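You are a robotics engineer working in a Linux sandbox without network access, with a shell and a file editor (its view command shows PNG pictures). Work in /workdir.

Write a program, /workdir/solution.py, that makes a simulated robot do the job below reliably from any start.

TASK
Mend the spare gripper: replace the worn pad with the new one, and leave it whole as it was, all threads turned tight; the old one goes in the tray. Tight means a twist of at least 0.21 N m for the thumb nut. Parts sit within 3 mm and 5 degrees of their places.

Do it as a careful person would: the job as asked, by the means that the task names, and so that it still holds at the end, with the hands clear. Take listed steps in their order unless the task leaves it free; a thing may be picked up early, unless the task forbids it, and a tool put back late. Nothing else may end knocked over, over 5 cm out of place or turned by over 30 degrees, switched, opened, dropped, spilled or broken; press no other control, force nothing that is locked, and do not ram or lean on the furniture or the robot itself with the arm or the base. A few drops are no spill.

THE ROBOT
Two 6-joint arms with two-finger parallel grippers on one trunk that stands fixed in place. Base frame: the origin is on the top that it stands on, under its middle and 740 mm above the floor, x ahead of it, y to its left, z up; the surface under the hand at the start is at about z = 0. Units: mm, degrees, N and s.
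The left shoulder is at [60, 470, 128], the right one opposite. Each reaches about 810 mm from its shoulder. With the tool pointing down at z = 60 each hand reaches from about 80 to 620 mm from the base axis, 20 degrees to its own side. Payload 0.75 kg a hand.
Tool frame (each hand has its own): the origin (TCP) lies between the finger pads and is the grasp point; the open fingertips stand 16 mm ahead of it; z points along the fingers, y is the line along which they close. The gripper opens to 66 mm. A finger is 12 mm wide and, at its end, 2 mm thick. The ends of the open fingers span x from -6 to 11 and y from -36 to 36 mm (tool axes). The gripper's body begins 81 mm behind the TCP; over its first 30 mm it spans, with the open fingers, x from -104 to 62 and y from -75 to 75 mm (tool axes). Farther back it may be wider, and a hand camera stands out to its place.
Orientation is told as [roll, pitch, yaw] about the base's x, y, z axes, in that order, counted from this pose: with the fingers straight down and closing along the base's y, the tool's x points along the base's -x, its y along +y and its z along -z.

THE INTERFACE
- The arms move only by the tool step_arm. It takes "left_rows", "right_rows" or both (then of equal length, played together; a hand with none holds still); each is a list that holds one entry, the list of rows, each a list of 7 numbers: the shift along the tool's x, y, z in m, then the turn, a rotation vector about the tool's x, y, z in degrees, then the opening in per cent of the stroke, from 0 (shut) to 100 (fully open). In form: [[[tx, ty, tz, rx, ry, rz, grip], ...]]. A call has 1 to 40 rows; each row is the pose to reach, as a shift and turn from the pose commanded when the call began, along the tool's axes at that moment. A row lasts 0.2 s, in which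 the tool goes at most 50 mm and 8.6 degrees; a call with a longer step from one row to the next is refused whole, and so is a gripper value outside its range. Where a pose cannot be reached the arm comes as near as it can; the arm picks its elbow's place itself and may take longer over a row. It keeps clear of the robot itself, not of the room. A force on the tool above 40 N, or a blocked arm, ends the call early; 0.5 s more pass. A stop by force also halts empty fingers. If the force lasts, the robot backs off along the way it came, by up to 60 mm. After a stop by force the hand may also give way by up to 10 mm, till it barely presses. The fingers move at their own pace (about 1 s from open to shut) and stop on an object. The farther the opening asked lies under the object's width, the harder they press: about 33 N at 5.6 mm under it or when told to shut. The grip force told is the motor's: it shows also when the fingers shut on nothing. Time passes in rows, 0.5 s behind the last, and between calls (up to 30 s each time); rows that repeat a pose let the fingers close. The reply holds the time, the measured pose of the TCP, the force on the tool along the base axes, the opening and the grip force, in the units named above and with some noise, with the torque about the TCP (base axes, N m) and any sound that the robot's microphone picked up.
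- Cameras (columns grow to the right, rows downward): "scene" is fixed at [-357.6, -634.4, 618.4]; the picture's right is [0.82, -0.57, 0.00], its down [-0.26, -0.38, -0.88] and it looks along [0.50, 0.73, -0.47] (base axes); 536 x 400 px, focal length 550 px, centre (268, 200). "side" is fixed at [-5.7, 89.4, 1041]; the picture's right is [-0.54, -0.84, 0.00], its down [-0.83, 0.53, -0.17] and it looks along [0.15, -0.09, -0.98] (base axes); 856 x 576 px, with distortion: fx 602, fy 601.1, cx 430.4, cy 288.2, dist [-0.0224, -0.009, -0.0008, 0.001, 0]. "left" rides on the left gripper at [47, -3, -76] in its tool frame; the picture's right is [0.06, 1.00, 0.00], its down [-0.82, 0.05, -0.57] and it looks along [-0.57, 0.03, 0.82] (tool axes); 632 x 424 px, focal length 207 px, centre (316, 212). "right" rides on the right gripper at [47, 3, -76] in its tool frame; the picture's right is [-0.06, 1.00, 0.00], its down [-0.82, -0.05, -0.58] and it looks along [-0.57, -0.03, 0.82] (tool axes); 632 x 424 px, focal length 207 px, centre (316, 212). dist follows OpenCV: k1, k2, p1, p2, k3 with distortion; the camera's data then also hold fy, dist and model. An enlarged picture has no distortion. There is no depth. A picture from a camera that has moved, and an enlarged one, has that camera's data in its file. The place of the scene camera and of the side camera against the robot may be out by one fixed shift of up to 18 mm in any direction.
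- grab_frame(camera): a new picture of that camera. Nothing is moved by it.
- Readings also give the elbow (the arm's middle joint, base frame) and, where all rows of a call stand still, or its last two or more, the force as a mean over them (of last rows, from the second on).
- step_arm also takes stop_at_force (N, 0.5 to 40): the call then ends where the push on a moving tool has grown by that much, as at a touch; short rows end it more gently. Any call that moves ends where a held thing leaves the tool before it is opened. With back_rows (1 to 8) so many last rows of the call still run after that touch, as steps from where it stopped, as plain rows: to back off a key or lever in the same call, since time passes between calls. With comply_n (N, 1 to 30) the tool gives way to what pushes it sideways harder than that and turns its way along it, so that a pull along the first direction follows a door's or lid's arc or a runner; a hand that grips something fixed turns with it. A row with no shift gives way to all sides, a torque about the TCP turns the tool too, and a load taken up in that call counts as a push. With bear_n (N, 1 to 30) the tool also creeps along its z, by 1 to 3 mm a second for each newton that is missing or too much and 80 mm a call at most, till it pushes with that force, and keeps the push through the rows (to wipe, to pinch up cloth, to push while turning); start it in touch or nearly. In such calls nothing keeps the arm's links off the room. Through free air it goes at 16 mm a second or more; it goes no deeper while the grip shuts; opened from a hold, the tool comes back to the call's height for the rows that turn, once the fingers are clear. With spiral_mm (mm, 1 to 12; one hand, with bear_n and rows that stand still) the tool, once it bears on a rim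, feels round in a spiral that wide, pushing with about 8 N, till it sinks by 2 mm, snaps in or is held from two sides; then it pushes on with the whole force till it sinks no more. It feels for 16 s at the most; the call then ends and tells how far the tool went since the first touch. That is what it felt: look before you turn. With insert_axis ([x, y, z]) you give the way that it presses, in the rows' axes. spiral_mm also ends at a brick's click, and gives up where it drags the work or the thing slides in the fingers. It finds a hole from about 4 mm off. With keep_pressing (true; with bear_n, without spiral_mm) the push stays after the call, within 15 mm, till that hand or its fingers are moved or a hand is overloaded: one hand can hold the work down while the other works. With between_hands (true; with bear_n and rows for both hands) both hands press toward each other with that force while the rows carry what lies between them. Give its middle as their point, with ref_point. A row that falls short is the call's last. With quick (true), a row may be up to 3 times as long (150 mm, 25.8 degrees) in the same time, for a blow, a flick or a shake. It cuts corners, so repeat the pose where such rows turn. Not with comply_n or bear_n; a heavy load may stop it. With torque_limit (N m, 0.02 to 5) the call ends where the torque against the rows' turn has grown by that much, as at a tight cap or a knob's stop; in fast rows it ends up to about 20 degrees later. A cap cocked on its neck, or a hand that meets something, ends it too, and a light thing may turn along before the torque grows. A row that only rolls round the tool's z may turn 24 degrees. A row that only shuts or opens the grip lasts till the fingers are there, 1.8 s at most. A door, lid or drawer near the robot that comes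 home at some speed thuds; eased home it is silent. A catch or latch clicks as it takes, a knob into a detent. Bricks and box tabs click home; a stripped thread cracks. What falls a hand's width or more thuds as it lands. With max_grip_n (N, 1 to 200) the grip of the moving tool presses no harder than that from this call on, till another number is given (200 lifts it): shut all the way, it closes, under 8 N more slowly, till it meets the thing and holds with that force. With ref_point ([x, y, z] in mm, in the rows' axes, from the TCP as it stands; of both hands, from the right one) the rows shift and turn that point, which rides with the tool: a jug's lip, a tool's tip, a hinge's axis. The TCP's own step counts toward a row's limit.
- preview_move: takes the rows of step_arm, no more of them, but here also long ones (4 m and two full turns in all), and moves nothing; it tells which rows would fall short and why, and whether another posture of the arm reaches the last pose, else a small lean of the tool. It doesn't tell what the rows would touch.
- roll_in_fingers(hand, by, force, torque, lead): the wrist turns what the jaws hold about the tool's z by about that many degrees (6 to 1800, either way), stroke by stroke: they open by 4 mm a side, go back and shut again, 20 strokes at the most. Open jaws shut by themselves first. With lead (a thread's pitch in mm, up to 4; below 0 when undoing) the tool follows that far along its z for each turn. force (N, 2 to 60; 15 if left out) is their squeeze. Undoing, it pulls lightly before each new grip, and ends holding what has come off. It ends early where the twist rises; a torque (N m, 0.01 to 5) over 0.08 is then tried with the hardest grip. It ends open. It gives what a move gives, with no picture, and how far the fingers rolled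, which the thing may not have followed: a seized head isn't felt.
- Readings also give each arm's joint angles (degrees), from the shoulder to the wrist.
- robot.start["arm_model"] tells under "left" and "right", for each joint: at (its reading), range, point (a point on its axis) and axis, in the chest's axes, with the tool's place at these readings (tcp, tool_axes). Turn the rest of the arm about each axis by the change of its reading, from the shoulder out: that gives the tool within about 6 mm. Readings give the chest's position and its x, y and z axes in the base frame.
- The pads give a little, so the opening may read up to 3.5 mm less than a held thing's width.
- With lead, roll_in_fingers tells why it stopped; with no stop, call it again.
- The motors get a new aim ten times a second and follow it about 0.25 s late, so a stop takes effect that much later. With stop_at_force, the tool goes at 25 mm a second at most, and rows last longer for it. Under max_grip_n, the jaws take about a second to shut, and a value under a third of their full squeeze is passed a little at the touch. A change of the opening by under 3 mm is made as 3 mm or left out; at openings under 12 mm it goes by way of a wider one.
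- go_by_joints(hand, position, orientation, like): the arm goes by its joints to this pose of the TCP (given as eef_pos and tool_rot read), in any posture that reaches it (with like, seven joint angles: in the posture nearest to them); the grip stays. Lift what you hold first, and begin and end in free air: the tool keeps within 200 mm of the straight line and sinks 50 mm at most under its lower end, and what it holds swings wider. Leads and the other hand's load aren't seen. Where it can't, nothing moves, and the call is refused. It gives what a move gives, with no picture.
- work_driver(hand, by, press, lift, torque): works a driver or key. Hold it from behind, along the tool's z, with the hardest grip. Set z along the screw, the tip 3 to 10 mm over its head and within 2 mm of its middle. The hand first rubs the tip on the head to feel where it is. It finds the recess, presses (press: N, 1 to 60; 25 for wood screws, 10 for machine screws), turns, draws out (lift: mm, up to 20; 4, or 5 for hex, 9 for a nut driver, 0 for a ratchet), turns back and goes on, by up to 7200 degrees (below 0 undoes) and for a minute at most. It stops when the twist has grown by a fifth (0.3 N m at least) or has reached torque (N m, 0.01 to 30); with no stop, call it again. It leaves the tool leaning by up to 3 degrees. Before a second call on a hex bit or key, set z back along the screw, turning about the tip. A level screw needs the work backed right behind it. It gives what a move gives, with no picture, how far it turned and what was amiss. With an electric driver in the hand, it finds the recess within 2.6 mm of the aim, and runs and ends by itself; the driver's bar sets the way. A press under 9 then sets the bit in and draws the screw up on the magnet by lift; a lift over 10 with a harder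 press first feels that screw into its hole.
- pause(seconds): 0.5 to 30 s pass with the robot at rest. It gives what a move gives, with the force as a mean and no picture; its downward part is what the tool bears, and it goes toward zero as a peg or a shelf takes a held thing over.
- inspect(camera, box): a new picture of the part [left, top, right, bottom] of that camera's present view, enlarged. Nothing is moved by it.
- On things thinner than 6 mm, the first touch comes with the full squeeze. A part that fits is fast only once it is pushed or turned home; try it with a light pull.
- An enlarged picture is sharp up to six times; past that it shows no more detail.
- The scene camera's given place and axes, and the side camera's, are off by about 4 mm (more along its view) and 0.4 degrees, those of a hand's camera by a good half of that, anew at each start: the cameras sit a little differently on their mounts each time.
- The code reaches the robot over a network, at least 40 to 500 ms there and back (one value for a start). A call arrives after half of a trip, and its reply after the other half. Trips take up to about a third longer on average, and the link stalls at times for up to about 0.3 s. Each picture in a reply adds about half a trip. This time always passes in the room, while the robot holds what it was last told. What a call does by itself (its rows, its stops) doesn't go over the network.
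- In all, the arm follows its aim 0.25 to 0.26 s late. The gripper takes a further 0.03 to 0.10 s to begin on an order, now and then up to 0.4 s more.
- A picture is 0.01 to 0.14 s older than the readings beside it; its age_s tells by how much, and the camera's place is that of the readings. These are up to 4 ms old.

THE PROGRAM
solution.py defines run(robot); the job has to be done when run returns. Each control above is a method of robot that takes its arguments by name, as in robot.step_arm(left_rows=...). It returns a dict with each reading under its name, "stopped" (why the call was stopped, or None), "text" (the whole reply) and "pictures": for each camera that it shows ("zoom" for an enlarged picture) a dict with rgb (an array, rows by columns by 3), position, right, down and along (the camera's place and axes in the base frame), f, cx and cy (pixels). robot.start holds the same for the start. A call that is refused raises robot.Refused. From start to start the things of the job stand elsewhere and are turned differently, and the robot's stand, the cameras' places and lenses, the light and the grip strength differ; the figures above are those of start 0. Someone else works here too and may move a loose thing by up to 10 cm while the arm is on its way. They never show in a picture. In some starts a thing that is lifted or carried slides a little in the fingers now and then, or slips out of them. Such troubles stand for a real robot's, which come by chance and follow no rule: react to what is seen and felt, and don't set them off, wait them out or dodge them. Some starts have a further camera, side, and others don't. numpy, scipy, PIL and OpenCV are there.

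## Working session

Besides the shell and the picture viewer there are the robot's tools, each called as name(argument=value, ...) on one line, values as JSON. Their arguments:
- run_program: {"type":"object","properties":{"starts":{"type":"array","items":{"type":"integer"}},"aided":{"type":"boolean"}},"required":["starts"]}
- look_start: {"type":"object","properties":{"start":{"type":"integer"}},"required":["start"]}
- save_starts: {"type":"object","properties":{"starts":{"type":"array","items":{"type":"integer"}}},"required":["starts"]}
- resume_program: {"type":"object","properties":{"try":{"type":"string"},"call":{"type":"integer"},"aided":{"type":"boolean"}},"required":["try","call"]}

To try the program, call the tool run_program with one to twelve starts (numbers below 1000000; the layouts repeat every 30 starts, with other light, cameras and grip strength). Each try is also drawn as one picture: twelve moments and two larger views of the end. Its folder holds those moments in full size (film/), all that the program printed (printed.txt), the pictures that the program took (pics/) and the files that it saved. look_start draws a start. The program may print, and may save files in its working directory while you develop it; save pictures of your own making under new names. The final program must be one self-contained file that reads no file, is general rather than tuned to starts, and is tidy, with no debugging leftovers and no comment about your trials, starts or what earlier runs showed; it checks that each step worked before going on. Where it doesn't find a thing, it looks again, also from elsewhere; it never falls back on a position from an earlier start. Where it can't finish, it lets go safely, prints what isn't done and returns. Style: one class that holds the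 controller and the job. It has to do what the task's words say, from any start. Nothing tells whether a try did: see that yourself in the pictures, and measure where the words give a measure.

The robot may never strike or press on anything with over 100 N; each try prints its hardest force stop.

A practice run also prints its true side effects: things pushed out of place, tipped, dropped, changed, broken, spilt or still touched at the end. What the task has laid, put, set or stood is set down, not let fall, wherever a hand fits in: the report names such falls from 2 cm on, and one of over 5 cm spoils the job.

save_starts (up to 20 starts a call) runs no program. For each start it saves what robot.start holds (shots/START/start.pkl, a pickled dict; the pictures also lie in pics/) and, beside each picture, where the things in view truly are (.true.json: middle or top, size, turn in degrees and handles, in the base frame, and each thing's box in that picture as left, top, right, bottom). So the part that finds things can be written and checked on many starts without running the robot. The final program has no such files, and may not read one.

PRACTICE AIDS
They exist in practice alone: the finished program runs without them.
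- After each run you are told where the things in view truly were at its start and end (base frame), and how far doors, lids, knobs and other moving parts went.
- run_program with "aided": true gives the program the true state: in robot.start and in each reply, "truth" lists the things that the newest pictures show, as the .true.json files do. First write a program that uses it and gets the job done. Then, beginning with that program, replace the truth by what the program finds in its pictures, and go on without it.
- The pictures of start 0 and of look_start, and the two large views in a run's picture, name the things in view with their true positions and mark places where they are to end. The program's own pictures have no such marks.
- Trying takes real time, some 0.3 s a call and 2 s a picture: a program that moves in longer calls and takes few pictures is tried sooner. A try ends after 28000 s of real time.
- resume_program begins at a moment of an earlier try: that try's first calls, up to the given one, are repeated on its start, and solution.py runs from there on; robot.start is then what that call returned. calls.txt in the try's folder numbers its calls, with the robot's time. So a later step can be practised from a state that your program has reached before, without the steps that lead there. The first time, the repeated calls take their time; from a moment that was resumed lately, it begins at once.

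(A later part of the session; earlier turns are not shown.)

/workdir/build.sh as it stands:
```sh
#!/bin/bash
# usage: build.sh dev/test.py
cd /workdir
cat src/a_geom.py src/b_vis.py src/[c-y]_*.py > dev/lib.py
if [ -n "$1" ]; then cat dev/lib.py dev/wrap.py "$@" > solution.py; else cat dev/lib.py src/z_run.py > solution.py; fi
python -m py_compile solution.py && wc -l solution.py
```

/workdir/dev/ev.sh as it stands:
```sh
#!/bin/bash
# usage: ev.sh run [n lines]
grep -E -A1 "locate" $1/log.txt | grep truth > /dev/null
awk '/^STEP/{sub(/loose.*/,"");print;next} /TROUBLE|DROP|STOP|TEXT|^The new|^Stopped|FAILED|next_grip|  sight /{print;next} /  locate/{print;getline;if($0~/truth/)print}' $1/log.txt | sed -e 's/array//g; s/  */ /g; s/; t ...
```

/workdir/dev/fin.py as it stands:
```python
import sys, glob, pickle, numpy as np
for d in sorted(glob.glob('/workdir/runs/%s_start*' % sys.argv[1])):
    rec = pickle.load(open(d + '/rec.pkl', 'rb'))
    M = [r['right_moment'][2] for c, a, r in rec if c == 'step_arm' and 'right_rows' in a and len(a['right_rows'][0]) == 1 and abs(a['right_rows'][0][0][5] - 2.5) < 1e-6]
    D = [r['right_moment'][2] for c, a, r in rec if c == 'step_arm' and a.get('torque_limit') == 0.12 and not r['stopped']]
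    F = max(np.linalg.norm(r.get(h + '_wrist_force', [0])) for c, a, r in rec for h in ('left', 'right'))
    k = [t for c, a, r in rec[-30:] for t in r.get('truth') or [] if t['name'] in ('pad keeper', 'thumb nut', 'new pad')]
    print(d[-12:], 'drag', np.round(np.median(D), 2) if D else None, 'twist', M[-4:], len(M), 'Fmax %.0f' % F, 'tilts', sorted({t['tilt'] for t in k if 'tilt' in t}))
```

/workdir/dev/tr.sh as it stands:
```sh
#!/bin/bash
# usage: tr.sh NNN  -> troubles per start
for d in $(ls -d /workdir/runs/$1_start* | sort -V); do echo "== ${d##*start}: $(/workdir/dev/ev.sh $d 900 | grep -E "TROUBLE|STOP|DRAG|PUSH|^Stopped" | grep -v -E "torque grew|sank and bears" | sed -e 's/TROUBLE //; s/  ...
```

run_program(starts=[229,233,230,157,158,159,160,161,162,163,164,165], aided=true)

```text
start 229: the program ran to its end; ended at 746 s after 376 calls; force stops 0; side effects: none; picture: runs/050_start229/film.png
truly, at the start (base frame, mm): finger pad middle [170.0, 74.0, 88.0], turned 90.0 degrees; pad keeper middle [170.0, 112.0, 93.0], turned 90.0 degrees; new pad middle [70.0, 147.0, 26.0], turned 55.0 degrees; pad keeper middle [170.0, -72.0, 93.0], turned -90.0 degrees; thumb nut middle [170.0, 118.0, 107.0], turned -90.0 degrees; thumb nut middle [170.0, -78.0, 107.0], turned -90.0 degrees; worn pad middle [170.0, -34.0, 88.0], turned -90.0 degrees; scrap tray top [228.0, -249.0, 4.0], turned -97.0 degrees; leaflet middle [478.0, -67.0, 133.0], turned -84.0 degrees; tray middle [228.0, -249.0, 15.0], turned -97.0 degrees; work gloves middle [502.0, 459.0, 13.0], turned -102.0 degrees
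truly, at the end (base frame, mm): finger pad middle [170.0, 74.0, 88.0], turned 90.0 degrees; pad keeper middle [170.0, 112.0, 93.0], turned 90.0 degrees; new pad middle [170.0, -34.0, 88.0], turned -90.0 degrees; pad keeper middle [170.0, -72.0, 93.0], turned -90.0 degrees; thumb nut middle [170.0, 118.0, 107.0], turned -90.0 degrees; thumb nut middle [170.0, -78.0, 107.0], turned -43.0 degrees; worn pad middle [229.0, -247.0, 30.0], turned -6.0 degrees; scrap tray top [228.0, -249.0, 4.0], turned -97.0 degrees; tray middle [228.0, -249.0, 15.0], turned -97.0 degrees; work gloves middle [502.0, 459.0, 13.0], turned -102.0 degrees; leaflet middle [478.0, -67.0, 133.0], turned -84.0 degrees
The new pad is in, the nut is tight (0.36 N m) and the worn pad is in the tray.

start 233: the program ran to its end; ended at 529 s after 318 calls; force stops 0; side effects: none; picture: runs/050_start233/film.png
truly, at the start (base frame, mm): finger pad middle [220.0, 74.0, 88.0], turned 90.0 degrees; pad keeper middle [220.0, 112.0, 93.0], turned 90.0 degrees; new pad middle [254.0, 256.0, 26.0], turned 156.0 degrees; pad keeper middle [220.0, -72.0, 93.0], turned -90.0 degrees; thumb nut middle [220.0, 118.0, 107.0], turned -90.0 degrees; thumb nut middle [220.0, -78.0, 107.0], turned -90.0 degrees; worn pad middle [220.0, -34.0, 88.0], turned -90.0 degrees; scrap tray top [256.0, -242.0, 4.0], turned -112.0 degrees; leaflet middle [493.0, -7.0, 133.0], turned -105.0 degrees; tray middle [256.0, -242.0, 15.0], turned -112.0 degrees
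truly, at the end (base frame, mm): finger pad middle [220.0, 74.0, 88.0], turned 90.0 degrees; pad keeper middle [220.0, 112.0, 93.0], turned 90.0 degrees; new pad middle [220.0, -35.0, 88.0], turned -90.0 degrees; pad keeper middle [220.0, -72.0, 93.0], turned -90.0 degrees; thumb nut middle [220.0, 118.0, 107.0], turned -90.0 degrees; thumb nut middle [220.0, -78.0, 107.0], turned -60.0 degrees; worn pad middle [260.0, -241.0, 30.0], turned -21.0 degrees; scrap tray top [256.0, -242.0, 4.0], turned -112.0 degrees; tray middle [256.0, -242.0, 15.0], turned -112.0 degrees
The new pad is in, the nut is tight (0.31 N m) and the worn pad is in the tray.

start 230: the program ran to its end; ended at 561 s after 349 calls; force stops 0; side effects: none; picture: runs/050_start230/film.png
truly, at the start (base frame, mm): finger pad middle [270.0, 124.0, 88.0], turned 90.0 degrees; pad keeper middle [270.0, 162.0, 93.0], turned 90.0 degrees; new pad middle [184.0, 48.0, 26.0], turned -61.0 degrees; pad keeper middle [270.0, -22.0, 93.0], turned -90.0 degrees; thumb nut middle [270.0, 168.0, 107.0], turned -90.0 degrees; thumb nut middle [270.0, -28.0, 107.0], turned -90.0 degrees; worn pad middle [270.0, 16.0, 88.0], turned -90.0 degrees; scrap tray top [335.0, -215.0, 4.0], turned -81.0 degrees; tray middle [335.0, -215.0, 15.0], turned -81.0 degrees; leaflet middle [565.0, 114.0, 133.0], turned -78.0 degrees
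truly, at the end (base frame, mm): finger pad middle [270.0, 124.0, 88.0], turned 90.0 degrees; pad keeper middle [270.0, 162.0, 93.0], turned 90.0 degrees; new pad middle [270.0, 15.0, 88.0], turned -90.0 degrees; pad keeper middle [270.0, -22.0, 93.0], turned -90.0 degrees; thumb nut middle [270.0, 168.0, 107.0], turned -90.0 degrees; thumb nut middle [270.0, -28.0, 107.0], turned -60.0 degrees; worn pad middle [338.0, -212.0, 30.0], turned 9.0 degrees; scrap tray top [335.0, -215.0, 4.0], turned -81.0 degrees; tray middle [335.0, -215.0, 15.0], turned -81.0 degrees
The new pad is in, the nut is tight (0.32 N m) and the worn pad is in the tray.

start 157: the program ran to its end; ended at 518 s after 311 calls; force stops 0; side effects: none; picture: runs/050_start157/film.png
truly, at the start (base frame, mm): finger pad middle [220.0, 24.0, 88.0], turned 90.0 degrees; pad keeper middle [220.0, 62.0, 93.0], turned 90.0 degrees; new pad middle [143.0, 205.0, 26.0], turned -153.0 degrees; pad keeper middle [220.0, -122.0, 93.0], turned -90.0 degrees; thumb nut middle [220.0, 68.0, 107.0], turned -90.0 degrees; thumb nut middle [220.0, -128.0, 107.0], turned -90.0 degrees; worn pad middle [220.0, -84.0, 88.0], turned -90.0 degrees; scrap tray top [228.0, -307.0, 4.0], turned -93.0 degrees; leaflet middle [448.0, -55.0, 133.0], turned -88.0 degrees; tray middle [228.0, -307.0, 15.0], turned -93.0 degrees; work gloves middle [552.0, 409.0, 13.0], turned -102.0 degrees
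truly, at the end (base frame, mm): finger pad middle [220.0, 24.0, 88.0], turned 90.0 degrees; pad keeper middle [220.0, 62.0, 93.0], turned 90.0 degrees; new pad middle [220.0, -85.0, 88.0], turned -90.0 degrees; pad keeper middle [220.0, -122.0, 93.0], turned -90.0 degrees; thumb nut middle [220.0, 68.0, 107.0], turned -90.0 degrees; thumb nut middle [220.0, -128.0, 107.0], turned -66.0 degrees; worn pad middle [231.0, -305.0, 30.0], turned -3.0 degrees; scrap tray top [228.0, -307.0, 4.0], turned -93.0 degrees; tray middle [228.0, -307.0, 15.0], turned -93.0 degrees; leaflet middle [448.0, -55.0, 133.0], turned -88.0 degrees
The new pad is in, the nut is tight (0.33 N m) and the worn pad is in the tray.

start 158: the program ran to its end; ended at 724 s after 349 calls; force stops 0; side effects: none; picture: runs/050_start158/film.png
truly, at the start (base frame, mm): finger pad middle [170.0, 74.0, 88.0], turned 90.0 degrees; pad keeper middle [170.0, 112.0, 93.0], turned 90.0 degrees; new pad middle [16.0, 321.0, 26.0], turned 97.0 degrees; pad keeper middle [170.0, -72.0, 93.0], turned -90.0 degrees; thumb nut middle [170.0, 118.0, 107.0], turned -90.0 degrees; thumb nut middle [170.0, -78.0, 107.0], turned -90.0 degrees; worn pad middle [170.0, -34.0, 88.0], turned -90.0 degrees; scrap tray top [56.0, -265.0, 4.0], turned -102.0 degrees; leaflet middle [451.0, -55.0, 133.0], turned -93.0 degrees; work gloves middle [502.0, 459.0, 13.0], turned -102.0 degrees; tray middle [56.0, -265.0, 15.0], turned -102.0 degrees
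truly, at the end (base frame, mm): finger pad middle [170.0, 74.0, 88.0], turned 90.0 degrees; pad keeper middle [170.0, 112.0, 93.0], turned 90.0 degrees; new pad middle [170.0, -35.0, 88.0], turned -90.0 degrees; pad keeper middle [170.0, -72.0, 93.0], turned -90.0 degrees; thumb nut middle [170.0, 118.0, 107.0], turned -90.0 degrees; thumb nut middle [170.0, -78.0, 107.0], turned -46.0 degrees; worn pad middle [64.0, -268.0, 30.0], turned -13.0 degrees; scrap tray top [56.0, -265.0, 4.0], turned -102.0 degrees; tray middle [56.0, -265.0, 15.0], turned -102.0 degrees; leaflet middle [451.0, -55.0, 133.0], turned -93.0 degrees; work gloves middle [502.0, 459.0, 13.0], turned -102.0 degrees
The new pad is in, the nut is tight (0.33 N m) and the worn pad is in the tray.

start 159: the program ran to its end; ended at 588 s after 317 calls; force stops 0; side effects: none; picture: runs/050_start159/film.png
truly, at the start (base frame, mm): finger pad middle [270.0, 24.0, 88.0], turned 90.0 degrees; pad keeper middle [270.0, 62.0, 93.0], turned 90.0 degrees; new pad middle [150.0, -66.0, 26.0], turned -10.0 degrees; pad keeper middle [270.0, -122.0, 93.0], turned -90.0 degrees; thumb nut middle [270.0, 68.0, 107.0], turned -90.0 degrees; thumb nut middle [270.0, -128.0, 107.0], turned -90.0 degrees; worn pad middle [270.0, -84.0, 88.0], turned -90.0 degrees; scrap tray top [222.0, -309.0, 4.0], turned -77.0 degrees; leaflet middle [486.0, -115.0, 133.0], turned -81.0 degrees; tray middle [222.0, -309.0, 15.0], turned -77.0 degrees
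truly, at the end (base frame, mm): finger pad middle [270.0, 24.0, 88.0], turned 90.0 degrees; pad keeper middle [270.0, 62.0, 93.0], turned 90.0 degrees; new pad middle [270.0, -84.0, 88.0], turned -90.0 degrees; pad keeper middle [270.0, -122.0, 93.0], turned -90.0 degrees; thumb nut middle [270.0, 68.0, 107.0], turned -90.0 degrees; thumb nut middle [270.0, -128.0, 107.0], turned -62.0 degrees; worn pad middle [229.0, -308.0, 30.0], turned 14.0 degrees; scrap tray top [222.0, -309.0, 4.0], turned -77.0 degrees; tray middle [222.0, -309.0, 15.0], turned -77.0 degrees; leaflet middle [486.0, -115.0, 133.0], turned -81.0 degrees
The new pad is in, the nut is tight (0.34 N m) and the worn pad is in the tray.

start 160: the program ran to its end; ended at 568 s after 325 calls; force stops 0; side effects: none; picture: runs/050_start160/film.png
truly, at the start (base frame, mm): finger pad middle [220.0, 74.0, 88.0], turned 90.0 degrees; pad keeper middle [220.0, 112.0, 93.0], turned 90.0 degrees; new pad middle [124.0, 178.0, 26.0], turned -94.0 degrees; pad keeper middle [220.0, -72.0, 93.0], turned -90.0 degrees; thumb nut middle [220.0, 118.0, 107.0], turned -90.0 degrees; thumb nut middle [220.0, -78.0, 107.0], turned -90.0 degrees; worn pad middle [220.0, -34.0, 88.0], turned -90.0 degrees; scrap tray top [122.0, -177.0, 4.0], turned -56.0 degrees; leaflet middle [453.0, -9.0, 133.0], turned -92.0 degrees; tray middle [122.0, -177.0, 15.0], turned -56.0 degrees
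truly, at the end (base frame, mm): finger pad middle [220.0, 74.0, 88.0], turned 90.0 degrees; pad keeper middle [220.0, 112.0, 93.0], turned 90.0 degrees; new pad middle [220.0, -34.0, 88.0], turned -90.0 degrees; pad keeper middle [220.0, -72.0, 93.0], turned -90.0 degrees; thumb nut middle [220.0, 118.0, 107.0], turned -90.0 degrees; thumb nut middle [220.0, -78.0, 107.0], turned -111.0 degrees; worn pad middle [129.0, -173.0, 30.0], turned 34.0 degrees; scrap tray top [122.0, -177.0, 4.0], turned -56.0 degrees; tray middle [122.0, -177.0, 15.0], turned -56.0 degrees
The new pad is in, the nut is tight (0.32 N m) and the worn pad is in the tray.

start 161: the program ran to its end; ended at 636 s after 355 calls; force stops 0; side effects: none; picture: runs/050_start161/film.png
truly, at the start (base frame, mm): finger pad middle [320.0, 74.0, 88.0], turned 90.0 degrees; pad keeper middle [320.0, 112.0, 93.0], turned 90.0 degrees; new pad middle [116.0, 183.0, 26.0], turned -141.0 degrees; pad keeper middle [320.0, -72.0, 93.0], turned -90.0 degrees; thumb nut middle [320.0, 118.0, 107.0], turned -90.0 degrees; thumb nut middle [320.0, -78.0, 107.0], turned -90.0 degrees; worn pad middle [320.0, -34.0, 88.0], turned -90.0 degrees; scrap tray top [320.0, -236.0, 4.0], turned -90.0 degrees; tray middle [320.0, -236.0, 15.0], turned -90.0 degrees; leaflet middle [594.0, -39.0, 133.0], turned -79.0 degrees
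truly, at the end (base frame, mm): finger pad middle [320.0, 74.0, 88.0], turned 90.0 degrees; pad keeper middle [320.0, 112.0, 93.0], turned 90.0 degrees; new pad middle [320.0, -35.0, 88.0], turned -90.0 degrees; pad keeper middle [320.0, -72.0, 93.0], turned -90.0 degrees; thumb nut middle [320.0, 118.0, 107.0], turned -90.0 degrees; thumb nut middle [320.0, -78.0, 107.0], turned -177.0 degrees; worn pad middle [323.0, -236.0, 30.0], turned 0.0 degrees; scrap tray top [320.0, -236.0, 4.0], turned -90.0 degrees; tray middle [320.0, -236.0, 15.0], turned -90.0 degrees
The new pad is in, the nut is tight (0.31 N m) and the worn pad is in the tray.

start 162: the program ran to its end; ended at 608 s after 354 calls; force stops 0; side effects: none; picture: runs/050_start162/film.png
truly, at the start (base frame, mm): finger pad middle [270.0, 124.0, 88.0], turned 90.0 degrees; pad keeper middle [270.0, 162.0, 93.0], turned 90.0 degrees; new pad middle [140.0, 55.0, 26.0], turned 31.0 degrees; pad keeper middle [270.0, -22.0, 93.0], turned -90.0 degrees; thumb nut middle [270.0, 168.0, 107.0], turned -90.0 degrees; thumb nut middle [270.0, -28.0, 107.0], turned -90.0 degrees; worn pad middle [270.0, 16.0, 88.0], turned -90.0 degrees; scrap tray top [279.0, -213.0, 4.0], turned -107.0 degrees; leaflet middle [496.0, -54.0, 133.0], turned -86.0 degrees; tray middle [279.0, -213.0, 15.0], turned -107.0 degrees
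truly, at the end (base frame, mm): finger pad middle [270.0, 124.0, 88.0], turned 90.0 degrees; pad keeper middle [270.0, 162.0, 93.0], turned 90.0 degrees; new pad middle [270.0, 16.0, 88.0], turned -90.0 degrees; pad keeper middle [270.0, -22.0, 93.0], turned -90.0 degrees; thumb nut middle [270.0, 168.0, 107.0], turned -90.0 degrees; thumb nut middle [270.0, -28.0, 107.0], turned -64.0 degrees; worn pad middle [281.0, -213.0, 30.0], turned -17.0 degrees; scrap tray top [279.0, -213.0, 4.0], turned -107.0 degrees; tray middle [279.0, -213.0, 15.0], turned -107.0 degrees
The new pad is in, the nut is tight (0.33 N m) and the worn pad is in the tray.

start 163: the program ran to its end; ended at 587 s after 333 calls; force stops 0; side effects: none; picture: runs/050_start163/film.png
truly, at the start (base frame, mm): finger pad middle [270.0, 124.0, 88.0], turned 90.0 degrees; pad keeper middle [270.0, 162.0, 93.0], turned 90.0 degrees; new pad middle [108.0, 55.0, 26.0], turned -121.0 degrees; pad keeper middle [270.0, -22.0, 93.0], turned -90.0 degrees; thumb nut middle [270.0, 168.0, 107.0], turned -90.0 degrees; thumb nut middle [270.0, -28.0, 107.0], turned -90.0 degrees; worn pad middle [270.0, 16.0, 88.0], turned -90.0 degrees; scrap tray top [236.0, -203.0, 4.0], turned -60.0 degrees; leaflet middle [511.0, -21.0, 133.0], turned -93.0 degrees; tray middle [236.0, -203.0, 15.0], turned -60.0 degrees; work gloves middle [602.0, 509.0, 13.0], turned -102.0 degrees
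truly, at the end (base frame, mm): finger pad middle [270.0, 124.0, 88.0], turned 90.0 degrees; pad keeper middle [270.0, 162.0, 93.0], turned 90.0 degrees; new pad middle [270.0, 16.0, 88.0], turned -89.0 degrees; pad keeper middle [270.0, -22.0, 93.0], turned -90.0 degrees; thumb nut middle [270.0, 168.0, 107.0], turned -90.0 degrees; thumb nut middle [270.0, -28.0, 107.0], turned -62.0 degrees; worn pad middle [240.0, -199.0, 30.0], turned 30.0 degrees; scrap tray top [236.0, -202.0, 4.0], turned -60.0 degrees; tray middle [236.0, -202.0, 15.0], turned -60.0 degrees
The new pad is in, the nut is tight (0.33 N m) and the worn pad is in the tray.

start 164: the program ran to its end; ended at 566 s after 325 calls; force stops 0; side effects: none; picture: runs/050_start164/film.png
truly, at the start (base frame, mm): finger pad middle [220.0, 124.0, 88.0], turned 90.0 degrees; pad keeper middle [220.0, 162.0, 93.0], turned 90.0 degrees; new pad middle [260.0, 379.0, 26.0], turned 164.0 degrees; pad keeper middle [220.0, -22.0, 93.0], turned -90.0 degrees; thumb nut middle [220.0, 168.0, 107.0], turned -90.0 degrees; thumb nut middle [220.0, -28.0, 107.0], turned -90.0 degrees; worn pad middle [220.0, 16.0, 88.0], turned -90.0 degrees; scrap tray top [139.0, -194.0, 4.0], turned -65.0 degrees; leaflet middle [464.0, 77.0, 133.0], turned -82.0 degrees; tray middle [139.0, -194.0, 15.0], turned -65.0 degrees
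truly, at the end (base frame, mm): finger pad middle [220.0, 124.0, 88.0], turned 90.0 degrees; pad keeper middle [220.0, 162.0, 93.0], turned 90.0 degrees; new pad middle [220.0, 16.0, 88.0], turned -90.0 degrees; pad keeper middle [220.0, -22.0, 93.0], turned -90.0 degrees; thumb nut middle [220.0, 168.0, 107.0], turned -90.0 degrees; thumb nut middle [220.0, -28.0, 107.0], turned -54.0 degrees; worn pad middle [146.0, -192.0, 30.0], turned 24.0 degrees; scrap tray top [139.0, -194.0, 4.0], turned -65.0 degrees; tray middle [139.0, -194.0, 15.0], turned -65.0 degrees; leaflet middle [464.0, 77.0, 133.0], turned -82.0 degrees
The new pad is in, the nut is tight (0.34 N m) and the worn pad is in the tray.

start 165: the program ran to its end; ended at 588 s after 334 calls; force stops 0; side effects: none; picture: runs/050_start165/film.png
truly, at the start (base frame, mm): finger pad middle [270.0, 124.0, 88.0], turned 90.0 degrees; pad keeper middle [270.0, 162.0, 93.0], turned 90.0 degrees; new pad middle [147.0, 136.0, 26.0], turned -134.0 degrees; pad keeper middle [270.0, -22.0, 93.0], turned -90.0 degrees; thumb nut middle [270.0, 168.0, 107.0], turned -90.0 degrees; thumb nut middle [270.0, -28.0, 107.0], turned -90.0 degrees; worn pad middle [270.0, 16.0, 88.0], turned -90.0 degrees; scrap tray top [155.0, -194.0, 4.0], turned -119.0 degrees; tray middle [155.0, -194.0, 15.0], turned -119.0 degrees; leaflet middle [572.0, 40.0, 133.0], turned -79.0 degrees; work gloves middle [602.0, 509.0, 13.0], turned -102.0 degrees
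truly, at the end (base frame, mm): finger pad middle [270.0, 124.0, 88.0], turned 90.0 degrees; pad keeper middle [270.0, 162.0, 93.0], turned 90.0 degrees; new pad middle [270.0, 15.0, 88.0], turned -90.0 degrees; pad keeper middle [270.0, -22.0, 93.0], turned -90.0 degrees; thumb nut middle [270.0, 168.0, 107.0], turned -90.0 degrees; thumb nut middle [270.0, -28.0, 107.0], turned 129.0 degrees; worn pad middle [159.0, -196.0, 30.0], turned -29.0 degrees; scrap tray top [155.0, -194.0, 4.0], turned -119.0 degrees; tray middle [155.0, -194.0, 15.0], turned -119.0 degrees
The new pad is in, the nut is tight (0.41 N m) and the worn pad is in the tray.
```

```bash
cd /workdir; dev/tr.sh 050 160; python dev/fin.py 050; for s in 229 233 230; do echo == $s; grep -E "^  fit|^  zero|^STEP|TROUBLE" runs/050_start$s/log.txt | tail -12 | cut -c1-120; done; grep -h -B12 -A3 "in the way" runs/050_start*/log.txt | cut -c1-170 | head -40
```

```text
== 157:  
== 158:  
== 159:  
== 160:  
== 161:  
== 162:  
== 163:  
== 164:  
== 165:  
== 229: 95 keeper SLIP;push keeper right;222 keeper SLIP; 
== 230:  
== 233:  
050_start157 drag 0.06 twist [0.25, 0.29, 0.38, 0.44] 5 Fmax 17 tilts [0]
050_start158 drag 0.07 twist [0.23, 0.32, 0.38, 0.44] 4 Fmax 16 tilts [0]
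050_start159 drag 0.04 twist [0.31, 0.31, 0.44, 0.4] 6 Fmax 20 tilts [0]
050_start160 drag 0.06 twist [0.3, 0.35, 0.41, 0.39] 5 Fmax 18 tilts [0]
050_start161 drag 0.05 twist [0.3, 0.28, 0.37, 0.41] 10 Fmax 16 tilts [0]
050_start162 drag 0.05 twist [0.26, 0.31, 0.36, 0.46] 5 Fmax 16 tilts [0]
050_start163 drag 0.06 twist [0.26, 0.32, 0.39, 0.43] 4 Fmax 17 tilts [0]
050_start164 drag 0.06 twist [0.28, 0.31, 0.38, 0.46] 4 Fmax 13 tilts [0]
050_start165 drag 0.06 twist [0.45, 0.53] 2 Fmax 16 tilts [0]
050_start229 drag 0.08 twist [0.2, 0.3, 0.43, 0.46] 13 Fmax 17 tilts [0]
050_start230 drag 0.08 twist [0.33, 0.37, 0.44] 3 Fmax 15 tilts [0]
050_start233 drag 0.04 twist [0.26, 0.31, 0.36, 0.43] 5 Fmax 18 tilts [0]
== 229
  fit 83 share 0.87 moved [-0.    0.51  0.11 -0.24  0.19  0.06] at [162.49 -77.06   0.24] yaw -0.3 tilt 0.3
  fit 84 share 0.87 moved [-0.17 -0.12 -0.34  0.02 -0.02 -0.07] at [162.31 -77.14  -0.11] yaw -0.4 tilt 0.3
  zero right [-0.53 -0.78  0.37  1.84  1.37  0.97] rig [162.9  -77.09] -0.38
  fit 85 share 0.83 moved [ 0.34  0.35  0.27 -0.17  0.45  0.11] at [162.58 -77.     0.36] yaw -0.3 tilt 0.5
  fit 86 share 0.76 moved [-0.37 -0.02 -0.65 -0.09 -0.27 -0.1 ] at [162.59 -77.16  -0.24] yaw -0.4 tilt 0.3
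  zero right [-0.54 -0.8   0.38  1.82  1.33  0.96] rig [163.03 -76.99] -0.37
  fit 87 share 0.78 moved [-0.05 -0.49  0.12  0.27  0.04  0.03] at [162.98 -77.15  97.9 ] yaw -0.3 tilt 0.2
STEP ['new pad', 'keeper', 'nut'] held {} loose {'worn pad': [220.0, -245.0, 6.0], 'tray': [222.0, -245.0, 2.0]} binned 
  fit 88 share 0.88 moved [ 0.08  0.35  1.09  0.07 -0.01 -6.97] at [ 220.77 -245.84   16.09] yaw -7.0 tilt 0.1
  fit refine 0.85
  fit 89 share 0.88 moved [-1.4  -0.64  1.07  0.05 -0.01  0.31] at [ 220.77 -245.84   16.07] yaw 0.3 tilt 0.1
  fit refine 0.85
== 233
  fit 96 share 0.88 moved [ 0.11  0.55  0.43 -0.12 -0.04 -0.09] at [218.71 -75.5    0.49] yaw -0.8 tilt 0.1
  fit 97 share 0.86 moved [ 0.03 -0.01 -0.28 -0.04  0.03  0.04] at [218.71 -75.57   0.23] yaw -0.7 tilt 0.2
  zero right [-1.12  0.07  0.02  1.87  1.18  0.85] rig [218.58 -75.87] -0.68
  fit 98 share 0.70 moved [ 0.51  0.16  0.04  0.11 -0.04 -0.02] at [219.14 -75.54  -0.02] yaw -0.7 tilt 0.1
  fit 99 share 0.67 moved [-0.31 -0.15 -0.47 -0.28  0.11  0.15] at [218.73 -76.14  -0.33] yaw -0.6 tilt 0.2
  zero right [-1.13  0.08  0.01  1.87  1.16  0.84] rig [218.73 -75.79] -0.67
  fit 100 share 0.76 moved [ 0.11 -0.4   0.54  0.15  0.15 -0.04] at [219.09 -76.16  98.24] yaw -0.6 tilt 0.2
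STEP ['new pad', 'keeper', 'nut'] held {} loose {'worn pad': [252.0, -240.0, 4.0], 'tray': [254.0, -241.0, 0.0]} binned 
  fit 101 share 0.88 moved [ 0.17  0.06  0.85  0.04 -0.04 -7.4 ] at [ 253.89 -240.38   15.85] yaw -7.4 tilt 0.1
  fit refine 0.86
  fit 102 share 0.88 moved [ 0.12  0.79  0.84  0.03 -0.03  0.1 ] at [ 253.89 -240.38   15.84] yaw 0.1 tilt 0.0
  fit refine 0.86
== 230
  fit 94 share 0.89 moved [ 0.29 -0.01  0.4  -0.03  0.09 -0.02] at [269.91 -29.71   0.41] yaw -0.3 tilt 0.1
  fit 95 share 0.87 moved [ 0.02 -0.   -0.49 -0.03  0.07 -0.02] at [269.81 -29.75  -0.07] yaw -0.4 tilt 0.2
  zero right [ 0.26  0.06  0.08 -1.75  0.68  0.37] rig [269.92 -29.64] -0.30
  fit 96 share 0.81 moved [ 0.09 -0.01 -0.23 -0.2   0.13  0.11] at [269.87 -29.97  -0.12] yaw -0.2 tilt 0.2
  fit 97 share 0.74 moved [-0.3   0.01 -0.6  -0.08  0.1   0.08] at [269.45 -30.09  -0.68] yaw -0.1 tilt 0.4
  zero right [ 0.26  0.08  0.04 -1.76  0.67  0.39] rig [270.   -29.45] -0.29
  fit 98 share 0.70 moved [-0.18 -0.51  0.43  0.26 -0.05 -0.03] at [269.76 -29.92  97.81] yaw -0.2 tilt 0.2
STEP ['new pad', 'keeper', 'nut'] held {} loose {'worn pad': [331.0, -217.0, 5.0], 'tray': [333.0, -217.0, 1.0]} binned 
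  fit 99 share 0.86 moved [-0.3   0.64  0.92 -0.   -0.01 -6.41] at [ 334.23 -216.65   15.92] yaw -6.4 tilt 0.0
  fit refine 0.85
  fit 100 share 0.86 moved [ 1.11  0.25  0.92 -0.   -0.01  0.13] at [ 334.23 -216.66   15.92] yaw 0.1 tilt 0.0
  fit refine 0.85
```

```bash
cd /workdir; ./build.sh; cp solution.py dev/final_v4.py; md5sum solution.py; awk 'length>120' solution.py; grep -nE "open\(|pickle|truth|start [0-9]|TODO|debug" solution.py; grep -c "^class" solution.py; grep -n "print(" solution.py
```

```text
1852 solution.py
bc86201db3e849ab963af7eb8fd471fa  solution.py
2
1819:                print(f"Trying again: {trouble}.")
1841:            print(f"The new pad is in, the nut is tight ({self.torque:.2f} N m) and the worn pad is in the tray.")
1845:            print(f"Stopped, because {trouble}. Not done: {'; '.join(self.undone()) or 'the last check'}.")
```

run_program(starts=[234,235,236,237,238,239,240,241,242,243,244,245])

```text
start 234: the program ran to its end; ended at 612 s after 320 calls; force stops 0; side effects: none; picture: runs/051_start234/film.png
truly, at the start (base frame, mm): finger pad middle [270.0, 74.0, 88.0], turned 90.0 degrees; pad keeper middle [270.0, 112.0, 93.0], turned 90.0 degrees; new pad middle [353.0, -84.0, 26.0], turned 173.0 degrees; pad keeper middle [270.0, -72.0, 93.0], turned -90.0 degrees; thumb nut middle [270.0, 118.0, 107.0], turned -90.0 degrees; thumb nut middle [270.0, -78.0, 107.0], turned -90.0 degrees; worn pad middle [270.0, -34.0, 88.0], turned -90.0 degrees; scrap tray top [155.0, -234.0, 4.0], turned -102.0 degrees; tray middle [155.0, -234.0, 15.0], turned -102.0 degrees; leaflet middle [564.0, 56.0, 133.0], turned -98.0 degrees
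truly, at the end (base frame, mm): finger pad middle [270.0, 74.0, 88.0], turned 90.0 degrees; pad keeper middle [270.0, 112.0, 93.0], turned 90.0 degrees; new pad middle [270.0, -34.0, 88.0], turned -90.0 degrees; pad keeper middle [270.0, -72.0, 93.0], turned -90.0 degrees; thumb nut middle [270.0, 118.0, 107.0], turned -90.0 degrees; thumb nut middle [270.0, -78.0, 107.0], turned -3.0 degrees; worn pad middle [161.0, -235.0, 30.0], turned -13.0 degrees; scrap tray top [155.0, -234.0, 4.0], turned -102.0 degrees; tray middle [155.0, -234.0, 15.0], turned -102.0 degrees
The new pad is in, the nut is tight (0.32 N m) and the worn pad is in the tray.

start 235: the program ran to its end; ended at 601 s after 350 calls; force stops 0; side effects: none; picture: runs/051_start235/film.png
truly, at the start (base frame, mm): finger pad middle [270.0, 24.0, 88.0], turned 90.0 degrees; pad keeper middle [270.0, 62.0, 93.0], turned 90.0 degrees; new pad middle [200.0, 182.0, 26.0], turned 144.0 degrees; pad keeper middle [270.0, -122.0, 93.0], turned -90.0 degrees; thumb nut middle [270.0, 68.0, 107.0], turned -90.0 degrees; thumb nut middle [270.0, -128.0, 107.0], turned -90.0 degrees; worn pad middle [270.0, -84.0, 88.0], turned -90.0 degrees; scrap tray top [190.0, -258.0, 4.0], turned -99.0 degrees; tray middle [190.0, -258.0, 15.0], turned -99.0 degrees; leaflet middle [553.0, -78.0, 133.0], turned -87.0 degrees
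truly, at the end (base frame, mm): finger pad middle [270.0, 24.0, 88.0], turned 90.0 degrees; pad keeper middle [270.0, 62.0, 93.0], turned 90.0 degrees; new pad middle [270.0, -84.0, 88.0], turned -90.0 degrees; pad keeper middle [270.0, -122.0, 93.0], turned -90.0 degrees; thumb nut middle [270.0, 68.0, 107.0], turned -90.0 degrees; thumb nut middle [270.0, -128.0, 107.0], turned -65.0 degrees; worn pad middle [194.0, -259.0, 30.0], turned -9.0 degrees; scrap tray top [190.0, -258.0, 4.0], turned -99.0 degrees; tray middle [190.0, -258.0, 15.0], turned -99.0 degrees
Trying again: the new pad does not go down to its seat.
The new pad is in, the nut is tight (0.30 N m) and the worn pad is in the tray.

start 236: the program ran to its end; ended at 602 s after 353 calls; force stops 0; side effects: none; picture: runs/051_start236/film.png
truly, at the start (base frame, mm): finger pad middle [270.0, 74.0, 88.0], turned 90.0 degrees; pad keeper middle [270.0, 112.0, 93.0], turned 90.0 degrees; new pad middle [145.0, 111.0, 26.0], turned -116.0 degrees; pad keeper middle [270.0, -72.0, 93.0], turned -90.0 degrees; thumb nut middle [270.0, 118.0, 107.0], turned -90.0 degrees; thumb nut middle [270.0, -78.0, 107.0], turned -90.0 degrees; worn pad middle [270.0, -34.0, 88.0], turned -90.0 degrees; scrap tray top [266.0, -256.0, 4.0], turned -116.0 degrees; tray middle [266.0, -256.0, 15.0], turned -116.0 degrees; leaflet middle [560.0, -27.0, 133.0], turned -83.0 degrees
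truly, at the end (base frame, mm): finger pad middle [270.0, 74.0, 88.0], turned 90.0 degrees; pad keeper middle [270.0, 112.0, 93.0], turned 90.0 degrees; new pad middle [270.0, -35.0, 88.0], turned -90.0 degrees; pad keeper middle [270.0, -72.0, 93.0], turned -90.0 degrees; thumb nut middle [270.0, 118.0, 107.0], turned -90.0 degrees; thumb nut middle [270.0, -78.0, 107.0], turned -65.0 degrees; worn pad middle [269.0, -257.0, 30.0], turned -26.0 degrees; scrap tray top [266.0, -256.0, 4.0], turned -116.0 degrees; tray middle [266.0, -256.0, 15.0], turned -116.0 degrees
Trying again: the new pad has slipped out of the fingers.
The new pad is in, the nut is tight (0.33 N m) and the worn pad is in the tray.

start 237: the program ran to its end; ended at 609 s after 328 calls; force stops 0; side effects: none; picture: runs/051_start237/film.png
truly, at the start (base frame, mm): finger pad middle [270.0, 74.0, 88.0], turned 90.0 degrees; pad keeper middle [270.0, 112.0, 93.0], turned 90.0 degrees; new pad middle [273.0, 290.0, 26.0], turned 121.0 degrees; pad keeper middle [270.0, -72.0, 93.0], turned -90.0 degrees; thumb nut middle [270.0, 118.0, 107.0], turned -90.0 degrees; thumb nut middle [270.0, -78.0, 107.0], turned -90.0 degrees; worn pad middle [270.0, -34.0, 88.0], turned -90.0 degrees; scrap tray top [139.0, -204.0, 4.0], turned -52.0 degrees; leaflet middle [548.0, -53.0, 133.0], turned -72.0 degrees; tray middle [139.0, -204.0, 15.0], turned -52.0 degrees
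truly, at the end (base frame, mm): finger pad middle [270.0, 74.0, 88.0], turned 90.0 degrees; pad keeper middle [270.0, 112.0, 93.0], turned 90.0 degrees; new pad middle [270.0, -35.0, 88.0], turned -90.0 degrees; pad keeper middle [270.0, -72.0, 93.0], turned -90.0 degrees; thumb nut middle [270.0, 118.0, 107.0], turned -90.0 degrees; thumb nut middle [270.0, -78.0, 107.0], turned -96.0 degrees; worn pad middle [142.0, -200.0, 30.0], turned 38.0 degrees; scrap tray top [139.0, -204.0, 4.0], turned -52.0 degrees; tray middle [139.0, -204.0, 15.0], turned -52.0 degrees
The new pad is in, the nut is tight (0.31 N m) and the worn pad is in the tray.

start 238: the program ran to its end; ended at 705 s after 422 calls; force stops 0; side effects: none; picture: runs/051_start238/film.png
truly, at the start (base frame, mm): finger pad middle [270.0, -26.0, 88.0], turned 90.0 degrees; pad keeper middle [270.0, 12.0, 93.0], turned 90.0 degrees; new pad middle [214.0, 157.0, 26.0], turned -88.0 degrees; pad keeper middle [270.0, -172.0, 93.0], turned -90.0 degrees; thumb nut middle [270.0, 18.0, 107.0], turned -90.0 degrees; thumb nut middle [270.0, -178.0, 107.0], turned -90.0 degrees; worn pad middle [270.0, -134.0, 88.0], turned -90.0 degrees; scrap tray top [240.0, -358.0, 4.0], turned -86.0 degrees; leaflet middle [453.0, -207.0, 133.0], turned -89.0 degrees; tray middle [240.0, -358.0, 15.0], turned -86.0 degrees
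truly, at the end (base frame, mm): finger pad middle [270.0, -26.0, 88.0], turned 90.0 degrees; pad keeper middle [270.0, 12.0, 93.0], turned 90.0 degrees; new pad middle [270.0, -135.0, 88.0], turned -90.0 degrees; pad keeper middle [270.0, -172.0, 93.0], turned -90.0 degrees; thumb nut middle [270.0, 18.0, 107.0], turned -90.0 degrees; thumb nut middle [270.0, -178.0, 107.0], turned -51.0 degrees; worn pad middle [244.0, -357.0, 30.0], turned 4.0 degrees; scrap tray top [240.0, -358.0, 4.0], turned -86.0 degrees; tray middle [240.0, -358.0, 15.0], turned -86.0 degrees; leaflet middle [453.0, -207.0, 133.0], turned -89.0 degrees
Trying again: the new pad does not go down to its seat.
Trying again: the left arm was stopped: it did not get where it was sent.
Trying again: the new pad does not go down to its seat.
Trying again: the left arm was stopped: it did not get where it was sent.
The new pad is in, the nut is tight (0.32 N m) and the worn pad is in the tray.

start 239: the program ran to its end; ended at 777 s after 375 calls; force stops 0; side effects: none; picture: runs/051_start239/film.png
truly, at the start (base frame, mm): finger pad middle [270.0, 124.0, 88.0], turned 90.0 degrees; pad keeper middle [270.0, 162.0, 93.0], turned 90.0 degrees; new pad middle [55.0, 100.0, 26.0], turned -78.0 degrees; pad keeper middle [270.0, -22.0, 93.0], turned -90.0 degrees; thumb nut middle [270.0, 168.0, 107.0], turned -90.0 degrees; thumb nut middle [270.0, -28.0, 107.0], turned -90.0 degrees; worn pad middle [270.0, 16.0, 88.0], turned -90.0 degrees; scrap tray top [213.0, -215.0, 4.0], turned -91.0 degrees; leaflet middle [551.0, 10.0, 133.0], turned -93.0 degrees; tray middle [213.0, -215.0, 15.0], turned -91.0 degrees
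truly, at the end (base frame, mm): finger pad middle [270.0, 124.0, 88.0], turned 90.0 degrees; pad keeper middle [270.0, 162.0, 93.0], turned 90.0 degrees; new pad middle [270.0, 16.0, 88.0], turned -90.0 degrees; pad keeper middle [270.0, -22.0, 93.0], turned -90.0 degrees; thumb nut middle [270.0, 168.0, 107.0], turned -90.0 degrees; thumb nut middle [270.0, -28.0, 107.0], turned 81.0 degrees; worn pad middle [217.0, -215.0, 30.0], turned -2.0 degrees; scrap tray top [213.0, -215.0, 4.0], turned -91.0 degrees; tray middle [213.0, -215.0, 15.0], turned -91.0 degrees
The new pad is in, the nut is tight (0.34 N m) and the worn pad is in the tray.

start 240: the program ran to its end; ended at 645 s after 335 calls; force stops 0; side effects: none; picture: runs/051_start240/film.png
truly, at the start (base frame, mm): finger pad middle [220.0, 124.0, 88.0], turned 90.0 degrees; pad keeper middle [220.0, 162.0, 93.0], turned 90.0 degrees; new pad middle [69.0, 75.0, 26.0], turned -61.0 degrees; pad keeper middle [220.0, -22.0, 93.0], turned -90.0 degrees; thumb nut middle [220.0, 168.0, 107.0], turned -90.0 degrees; thumb nut middle [220.0, -28.0, 107.0], turned -90.0 degrees; worn pad middle [220.0, 16.0, 88.0], turned -90.0 degrees; scrap tray top [264.0, -232.0, 4.0], turned -67.0 degrees; leaflet middle [465.0, 77.0, 133.0], turned -91.0 degrees; tray middle [264.0, -232.0, 15.0], turned -67.0 degrees; work gloves middle [552.0, 509.0, 13.0], turned -102.0 degrees
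truly, at the end (base frame, mm): finger pad middle [220.0, 124.0, 88.0], turned 90.0 degrees; pad keeper middle [220.0, 162.0, 93.0], turned 90.0 degrees; new pad middle [220.0, 15.0, 88.0], turned -90.0 degrees; pad keeper middle [220.0, -22.0, 93.0], turned -91.0 degrees; thumb nut middle [220.0, 168.0, 107.0], turned -90.0 degrees; thumb nut middle [220.0, -28.0, 107.0], turned 124.0 degrees; worn pad middle [269.0, -227.0, 30.0], turned 23.0 degrees; scrap tray top [264.0, -232.0, 4.0], turned -67.0 degrees; tray middle [264.0, -232.0, 15.0], turned -67.0 degrees; leaflet middle [465.0, 77.0, 133.0], turned -91.0 degrees
The new pad is in, the nut is tight (0.31 N m) and the worn pad is in the tray.

start 241: the program ran to its end; ended at 531 s after 314 calls; force stops 0; side effects: none; picture: runs/051_start241/film.png
truly, at the start (base frame, mm): finger pad middle [270.0, 24.0, 88.0], turned 90.0 degrees; pad keeper middle [270.0, 62.0, 93.0], turned 90.0 degrees; new pad middle [155.0, 40.0, 26.0], turned -143.0 degrees; pad keeper middle [270.0, -122.0, 93.0], turned -90.0 degrees; thumb nut middle [270.0, 68.0, 107.0], turned -90.0 degrees; thumb nut middle [270.0, -128.0, 107.0], turned -90.0 degrees; worn pad middle [270.0, -84.0, 88.0], turned -90.0 degrees; scrap tray top [287.0, -290.0, 4.0], turned -88.0 degrees; tray middle [287.0, -290.0, 15.0], turned -88.0 degrees; leaflet middle [551.0, -60.0, 133.0], turned -95.0 degrees
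truly, at the end (base frame, mm): finger pad middle [270.0, 24.0, 88.0], turned 90.0 degrees; pad keeper middle [270.0, 62.0, 93.0], turned 90.0 degrees; new pad middle [270.0, -85.0, 88.0], turned -90.0 degrees; pad keeper middle [270.0, -122.0, 93.0], turned -90.0 degrees; thumb nut middle [270.0, 68.0, 107.0], turned -90.0 degrees; thumb nut middle [270.0, -128.0, 107.0], turned -67.0 degrees; worn pad middle [291.0, -288.0, 30.0], turned 1.0 degrees; scrap tray top [287.0, -290.0, 4.0], turned -88.0 degrees; tray middle [287.0, -290.0, 15.0], turned -88.0 degrees
The new pad is in, the nut is tight (0.34 N m) and the worn pad is in the tray.

start 242: the program ran to its end; ended at 588 s after 370 calls; force stops 0; side effects: none; picture: runs/051_start242/film.png
truly, at the start (base frame, mm): finger pad middle [270.0, 124.0, 88.0], turned 90.0 degrees; pad keeper middle [270.0, 162.0, 93.0], turned 90.0 degrees; new pad middle [135.0, 52.0, 26.0], turned -46.0 degrees; pad keeper middle [270.0, -22.0, 93.0], turned -90.0 degrees; thumb nut middle [270.0, 168.0, 107.0], turned -90.0 degrees; thumb nut middle [270.0, -28.0, 107.0], turned -90.0 degrees; worn pad middle [270.0, 16.0, 88.0], turned -90.0 degrees; scrap tray top [151.0, -179.0, 4.0], turned -89.0 degrees; leaflet middle [469.0, -28.0, 133.0], turned -91.0 degrees; tray middle [151.0, -179.0, 15.0], turned -89.0 degrees
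truly, at the end (base frame, mm): finger pad middle [270.0, 124.0, 88.0], turned 90.0 degrees; pad keeper middle [270.0, 162.0, 93.0], turned 90.0 degrees; new pad middle [270.0, 16.0, 88.0], turned -90.0 degrees; pad keeper middle [270.0, -22.0, 93.0], turned -90.0 degrees; thumb nut middle [270.0, 168.0, 107.0], turned -90.0 degrees; thumb nut middle [270.0, -28.0, 107.0], turned 120.0 degrees; worn pad middle [154.0, -178.0, 30.0], turned 1.0 degrees; scrap tray top [151.0, -179.0, 4.0], turned -89.0 degrees; tray middle [151.0, -179.0, 15.0], turned -89.0 degrees
Trying again: the new pad does not go down to its seat.
The new pad is in, the nut is tight (0.31 N m) and the worn pad is in the tray.

start 243: the program ran to its end; ended at 745 s after 387 calls; force stops 0; side effects: none; picture: runs/051_start243/film.png
truly, at the start (base frame, mm): finger pad middle [270.0, 24.0, 88.0], turned 90.0 degrees; pad keeper middle [270.0, 62.0, 93.0], turned 90.0 degrees; new pad middle [176.0, 156.0, 26.0], turned 47.0 degrees; pad keeper middle [270.0, -122.0, 93.0], turned -90.0 degrees; thumb nut middle [270.0, 68.0, 107.0], turned -90.0 degrees; thumb nut middle [270.0, -128.0, 107.0], turned -90.0 degrees; worn pad middle [270.0, -84.0, 88.0], turned -90.0 degrees; scrap tray top [237.0, -306.0, 4.0], turned -81.0 degrees; leaflet middle [470.0, -114.0, 133.0], turned -93.0 degrees; tray middle [237.0, -306.0, 15.0], turned -81.0 degrees
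truly, at the end (base frame, mm): finger pad middle [270.0, 24.0, 88.0], turned 90.0 degrees; pad keeper middle [270.0, 62.0, 93.0], turned 90.0 degrees; new pad middle [270.0, -84.0, 88.0], turned -90.0 degrees; pad keeper middle [270.0, -122.0, 93.0], turned -90.0 degrees; thumb nut middle [270.0, 68.0, 107.0], turned -90.0 degrees; thumb nut middle [270.0, -128.0, 107.0], turned -64.0 degrees; worn pad middle [240.0, -303.0, 30.0], turned 8.0 degrees; scrap tray top [237.0, -306.0, 4.0], turned -81.0 degrees; tray middle [237.0, -306.0, 15.0], turned -81.0 degrees; leaflet middle [470.0, -114.0, 133.0], turned -93.0 degrees
Trying again: the new pad does not go down to its seat.
Trying again: the left arm was stopped: it did not get where it was sent.
The new pad is in, the nut is tight (0.33 N m) and the worn pad is in the tray.

start 244: the program ran to its end; ended at 801 s after 385 calls; force stops 0; side effects: none; picture: runs/051_start244/film.png
truly, at the start (base frame, mm): finger pad middle [270.0, 24.0, 88.0], turned 90.0 degrees; pad keeper middle [270.0, 62.0, 93.0], turned 90.0 degrees; new pad middle [192.0, 228.0, 26.0], turned 147.0 degrees; pad keeper middle [270.0, -122.0, 93.0], turned -90.0 degrees; thumb nut middle [270.0, 68.0, 107.0], turned -90.0 degrees; thumb nut middle [270.0, -128.0, 107.0], turned -90.0 degrees; worn pad middle [270.0, -84.0, 88.0], turned -90.0 degrees; scrap tray top [176.0, -271.0, 4.0], turned -88.0 degrees; leaflet middle [525.0, -97.0, 133.0], turned -87.0 degrees; tray middle [176.0, -271.0, 15.0], turned -88.0 degrees
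truly, at the end (base frame, mm): finger pad middle [270.0, 24.0, 88.0], turned 90.0 degrees; pad keeper middle [270.0, 62.0, 93.0], turned 90.0 degrees; new pad middle [270.0, -85.0, 88.0], turned -90.0 degrees; pad keeper middle [270.0, -122.0, 93.0], turned -90.0 degrees; thumb nut middle [270.0, 68.0, 107.0], turned -90.0 degrees; thumb nut middle [270.0, -128.0, 107.0], turned -66.0 degrees; worn pad middle [174.0, -270.0, 21.0], turned -180.0 degrees; scrap tray top [176.0, -271.0, 4.0], turned -88.0 degrees; tray middle [176.0, -271.0, 15.0], turned -88.0 degrees
Trying again: the worn pad has slipped out of the fingers.
The new pad is in, the nut is tight (0.33 N m) and the worn pad is in the tray.

start 245: the program ran to its end; ended at 607 s after 320 calls; force stops 0; side effects: none; picture: runs/051_start245/film.png
truly, at the start (base frame, mm): finger pad middle [270.0, -26.0, 88.0], turned 90.0 degrees; pad keeper middle [270.0, 12.0, 93.0], turned 90.0 degrees; new pad middle [285.0, 124.0, 26.0], turned -126.0 degrees; pad keeper middle [270.0, -172.0, 93.0], turned -90.0 degrees; thumb nut middle [270.0, 18.0, 107.0], turned -90.0 degrees; thumb nut middle [270.0, -178.0, 107.0], turned -90.0 degrees; worn pad middle [270.0, -134.0, 88.0], turned -90.0 degrees; scrap tray top [225.0, -344.0, 4.0], turned -124.0 degrees; leaflet middle [474.0, -183.0, 133.0], turned -93.0 degrees; tray middle [225.0, -344.0, 15.0], turned -124.0 degrees
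truly, at the end (base frame, mm): finger pad middle [270.0, -26.0, 88.0], turned 90.0 degrees; pad keeper middle [270.0, 12.0, 93.0], turned 90.0 degrees; new pad middle [270.0, -134.0, 88.0], turned -89.0 degrees; pad keeper middle [270.0, -172.0, 93.0], turned -90.0 degrees; thumb nut middle [270.0, 18.0, 107.0], turned -90.0 degrees; thumb nut middle [270.0, -178.0, 107.0], turned -49.0 degrees; worn pad middle [229.0, -345.0, 30.0], turned -34.0 degrees; scrap tray top [225.0, -344.0, 4.0], turned -124.0 degrees; tray middle [225.0, -344.0, 15.0], turned -124.0 degrees; leaflet middle [474.0, -183.0, 133.0], turned -93.0 degrees
The new pad is in, the nut is tight (0.34 N m) and the worn pad is in the tray.
```

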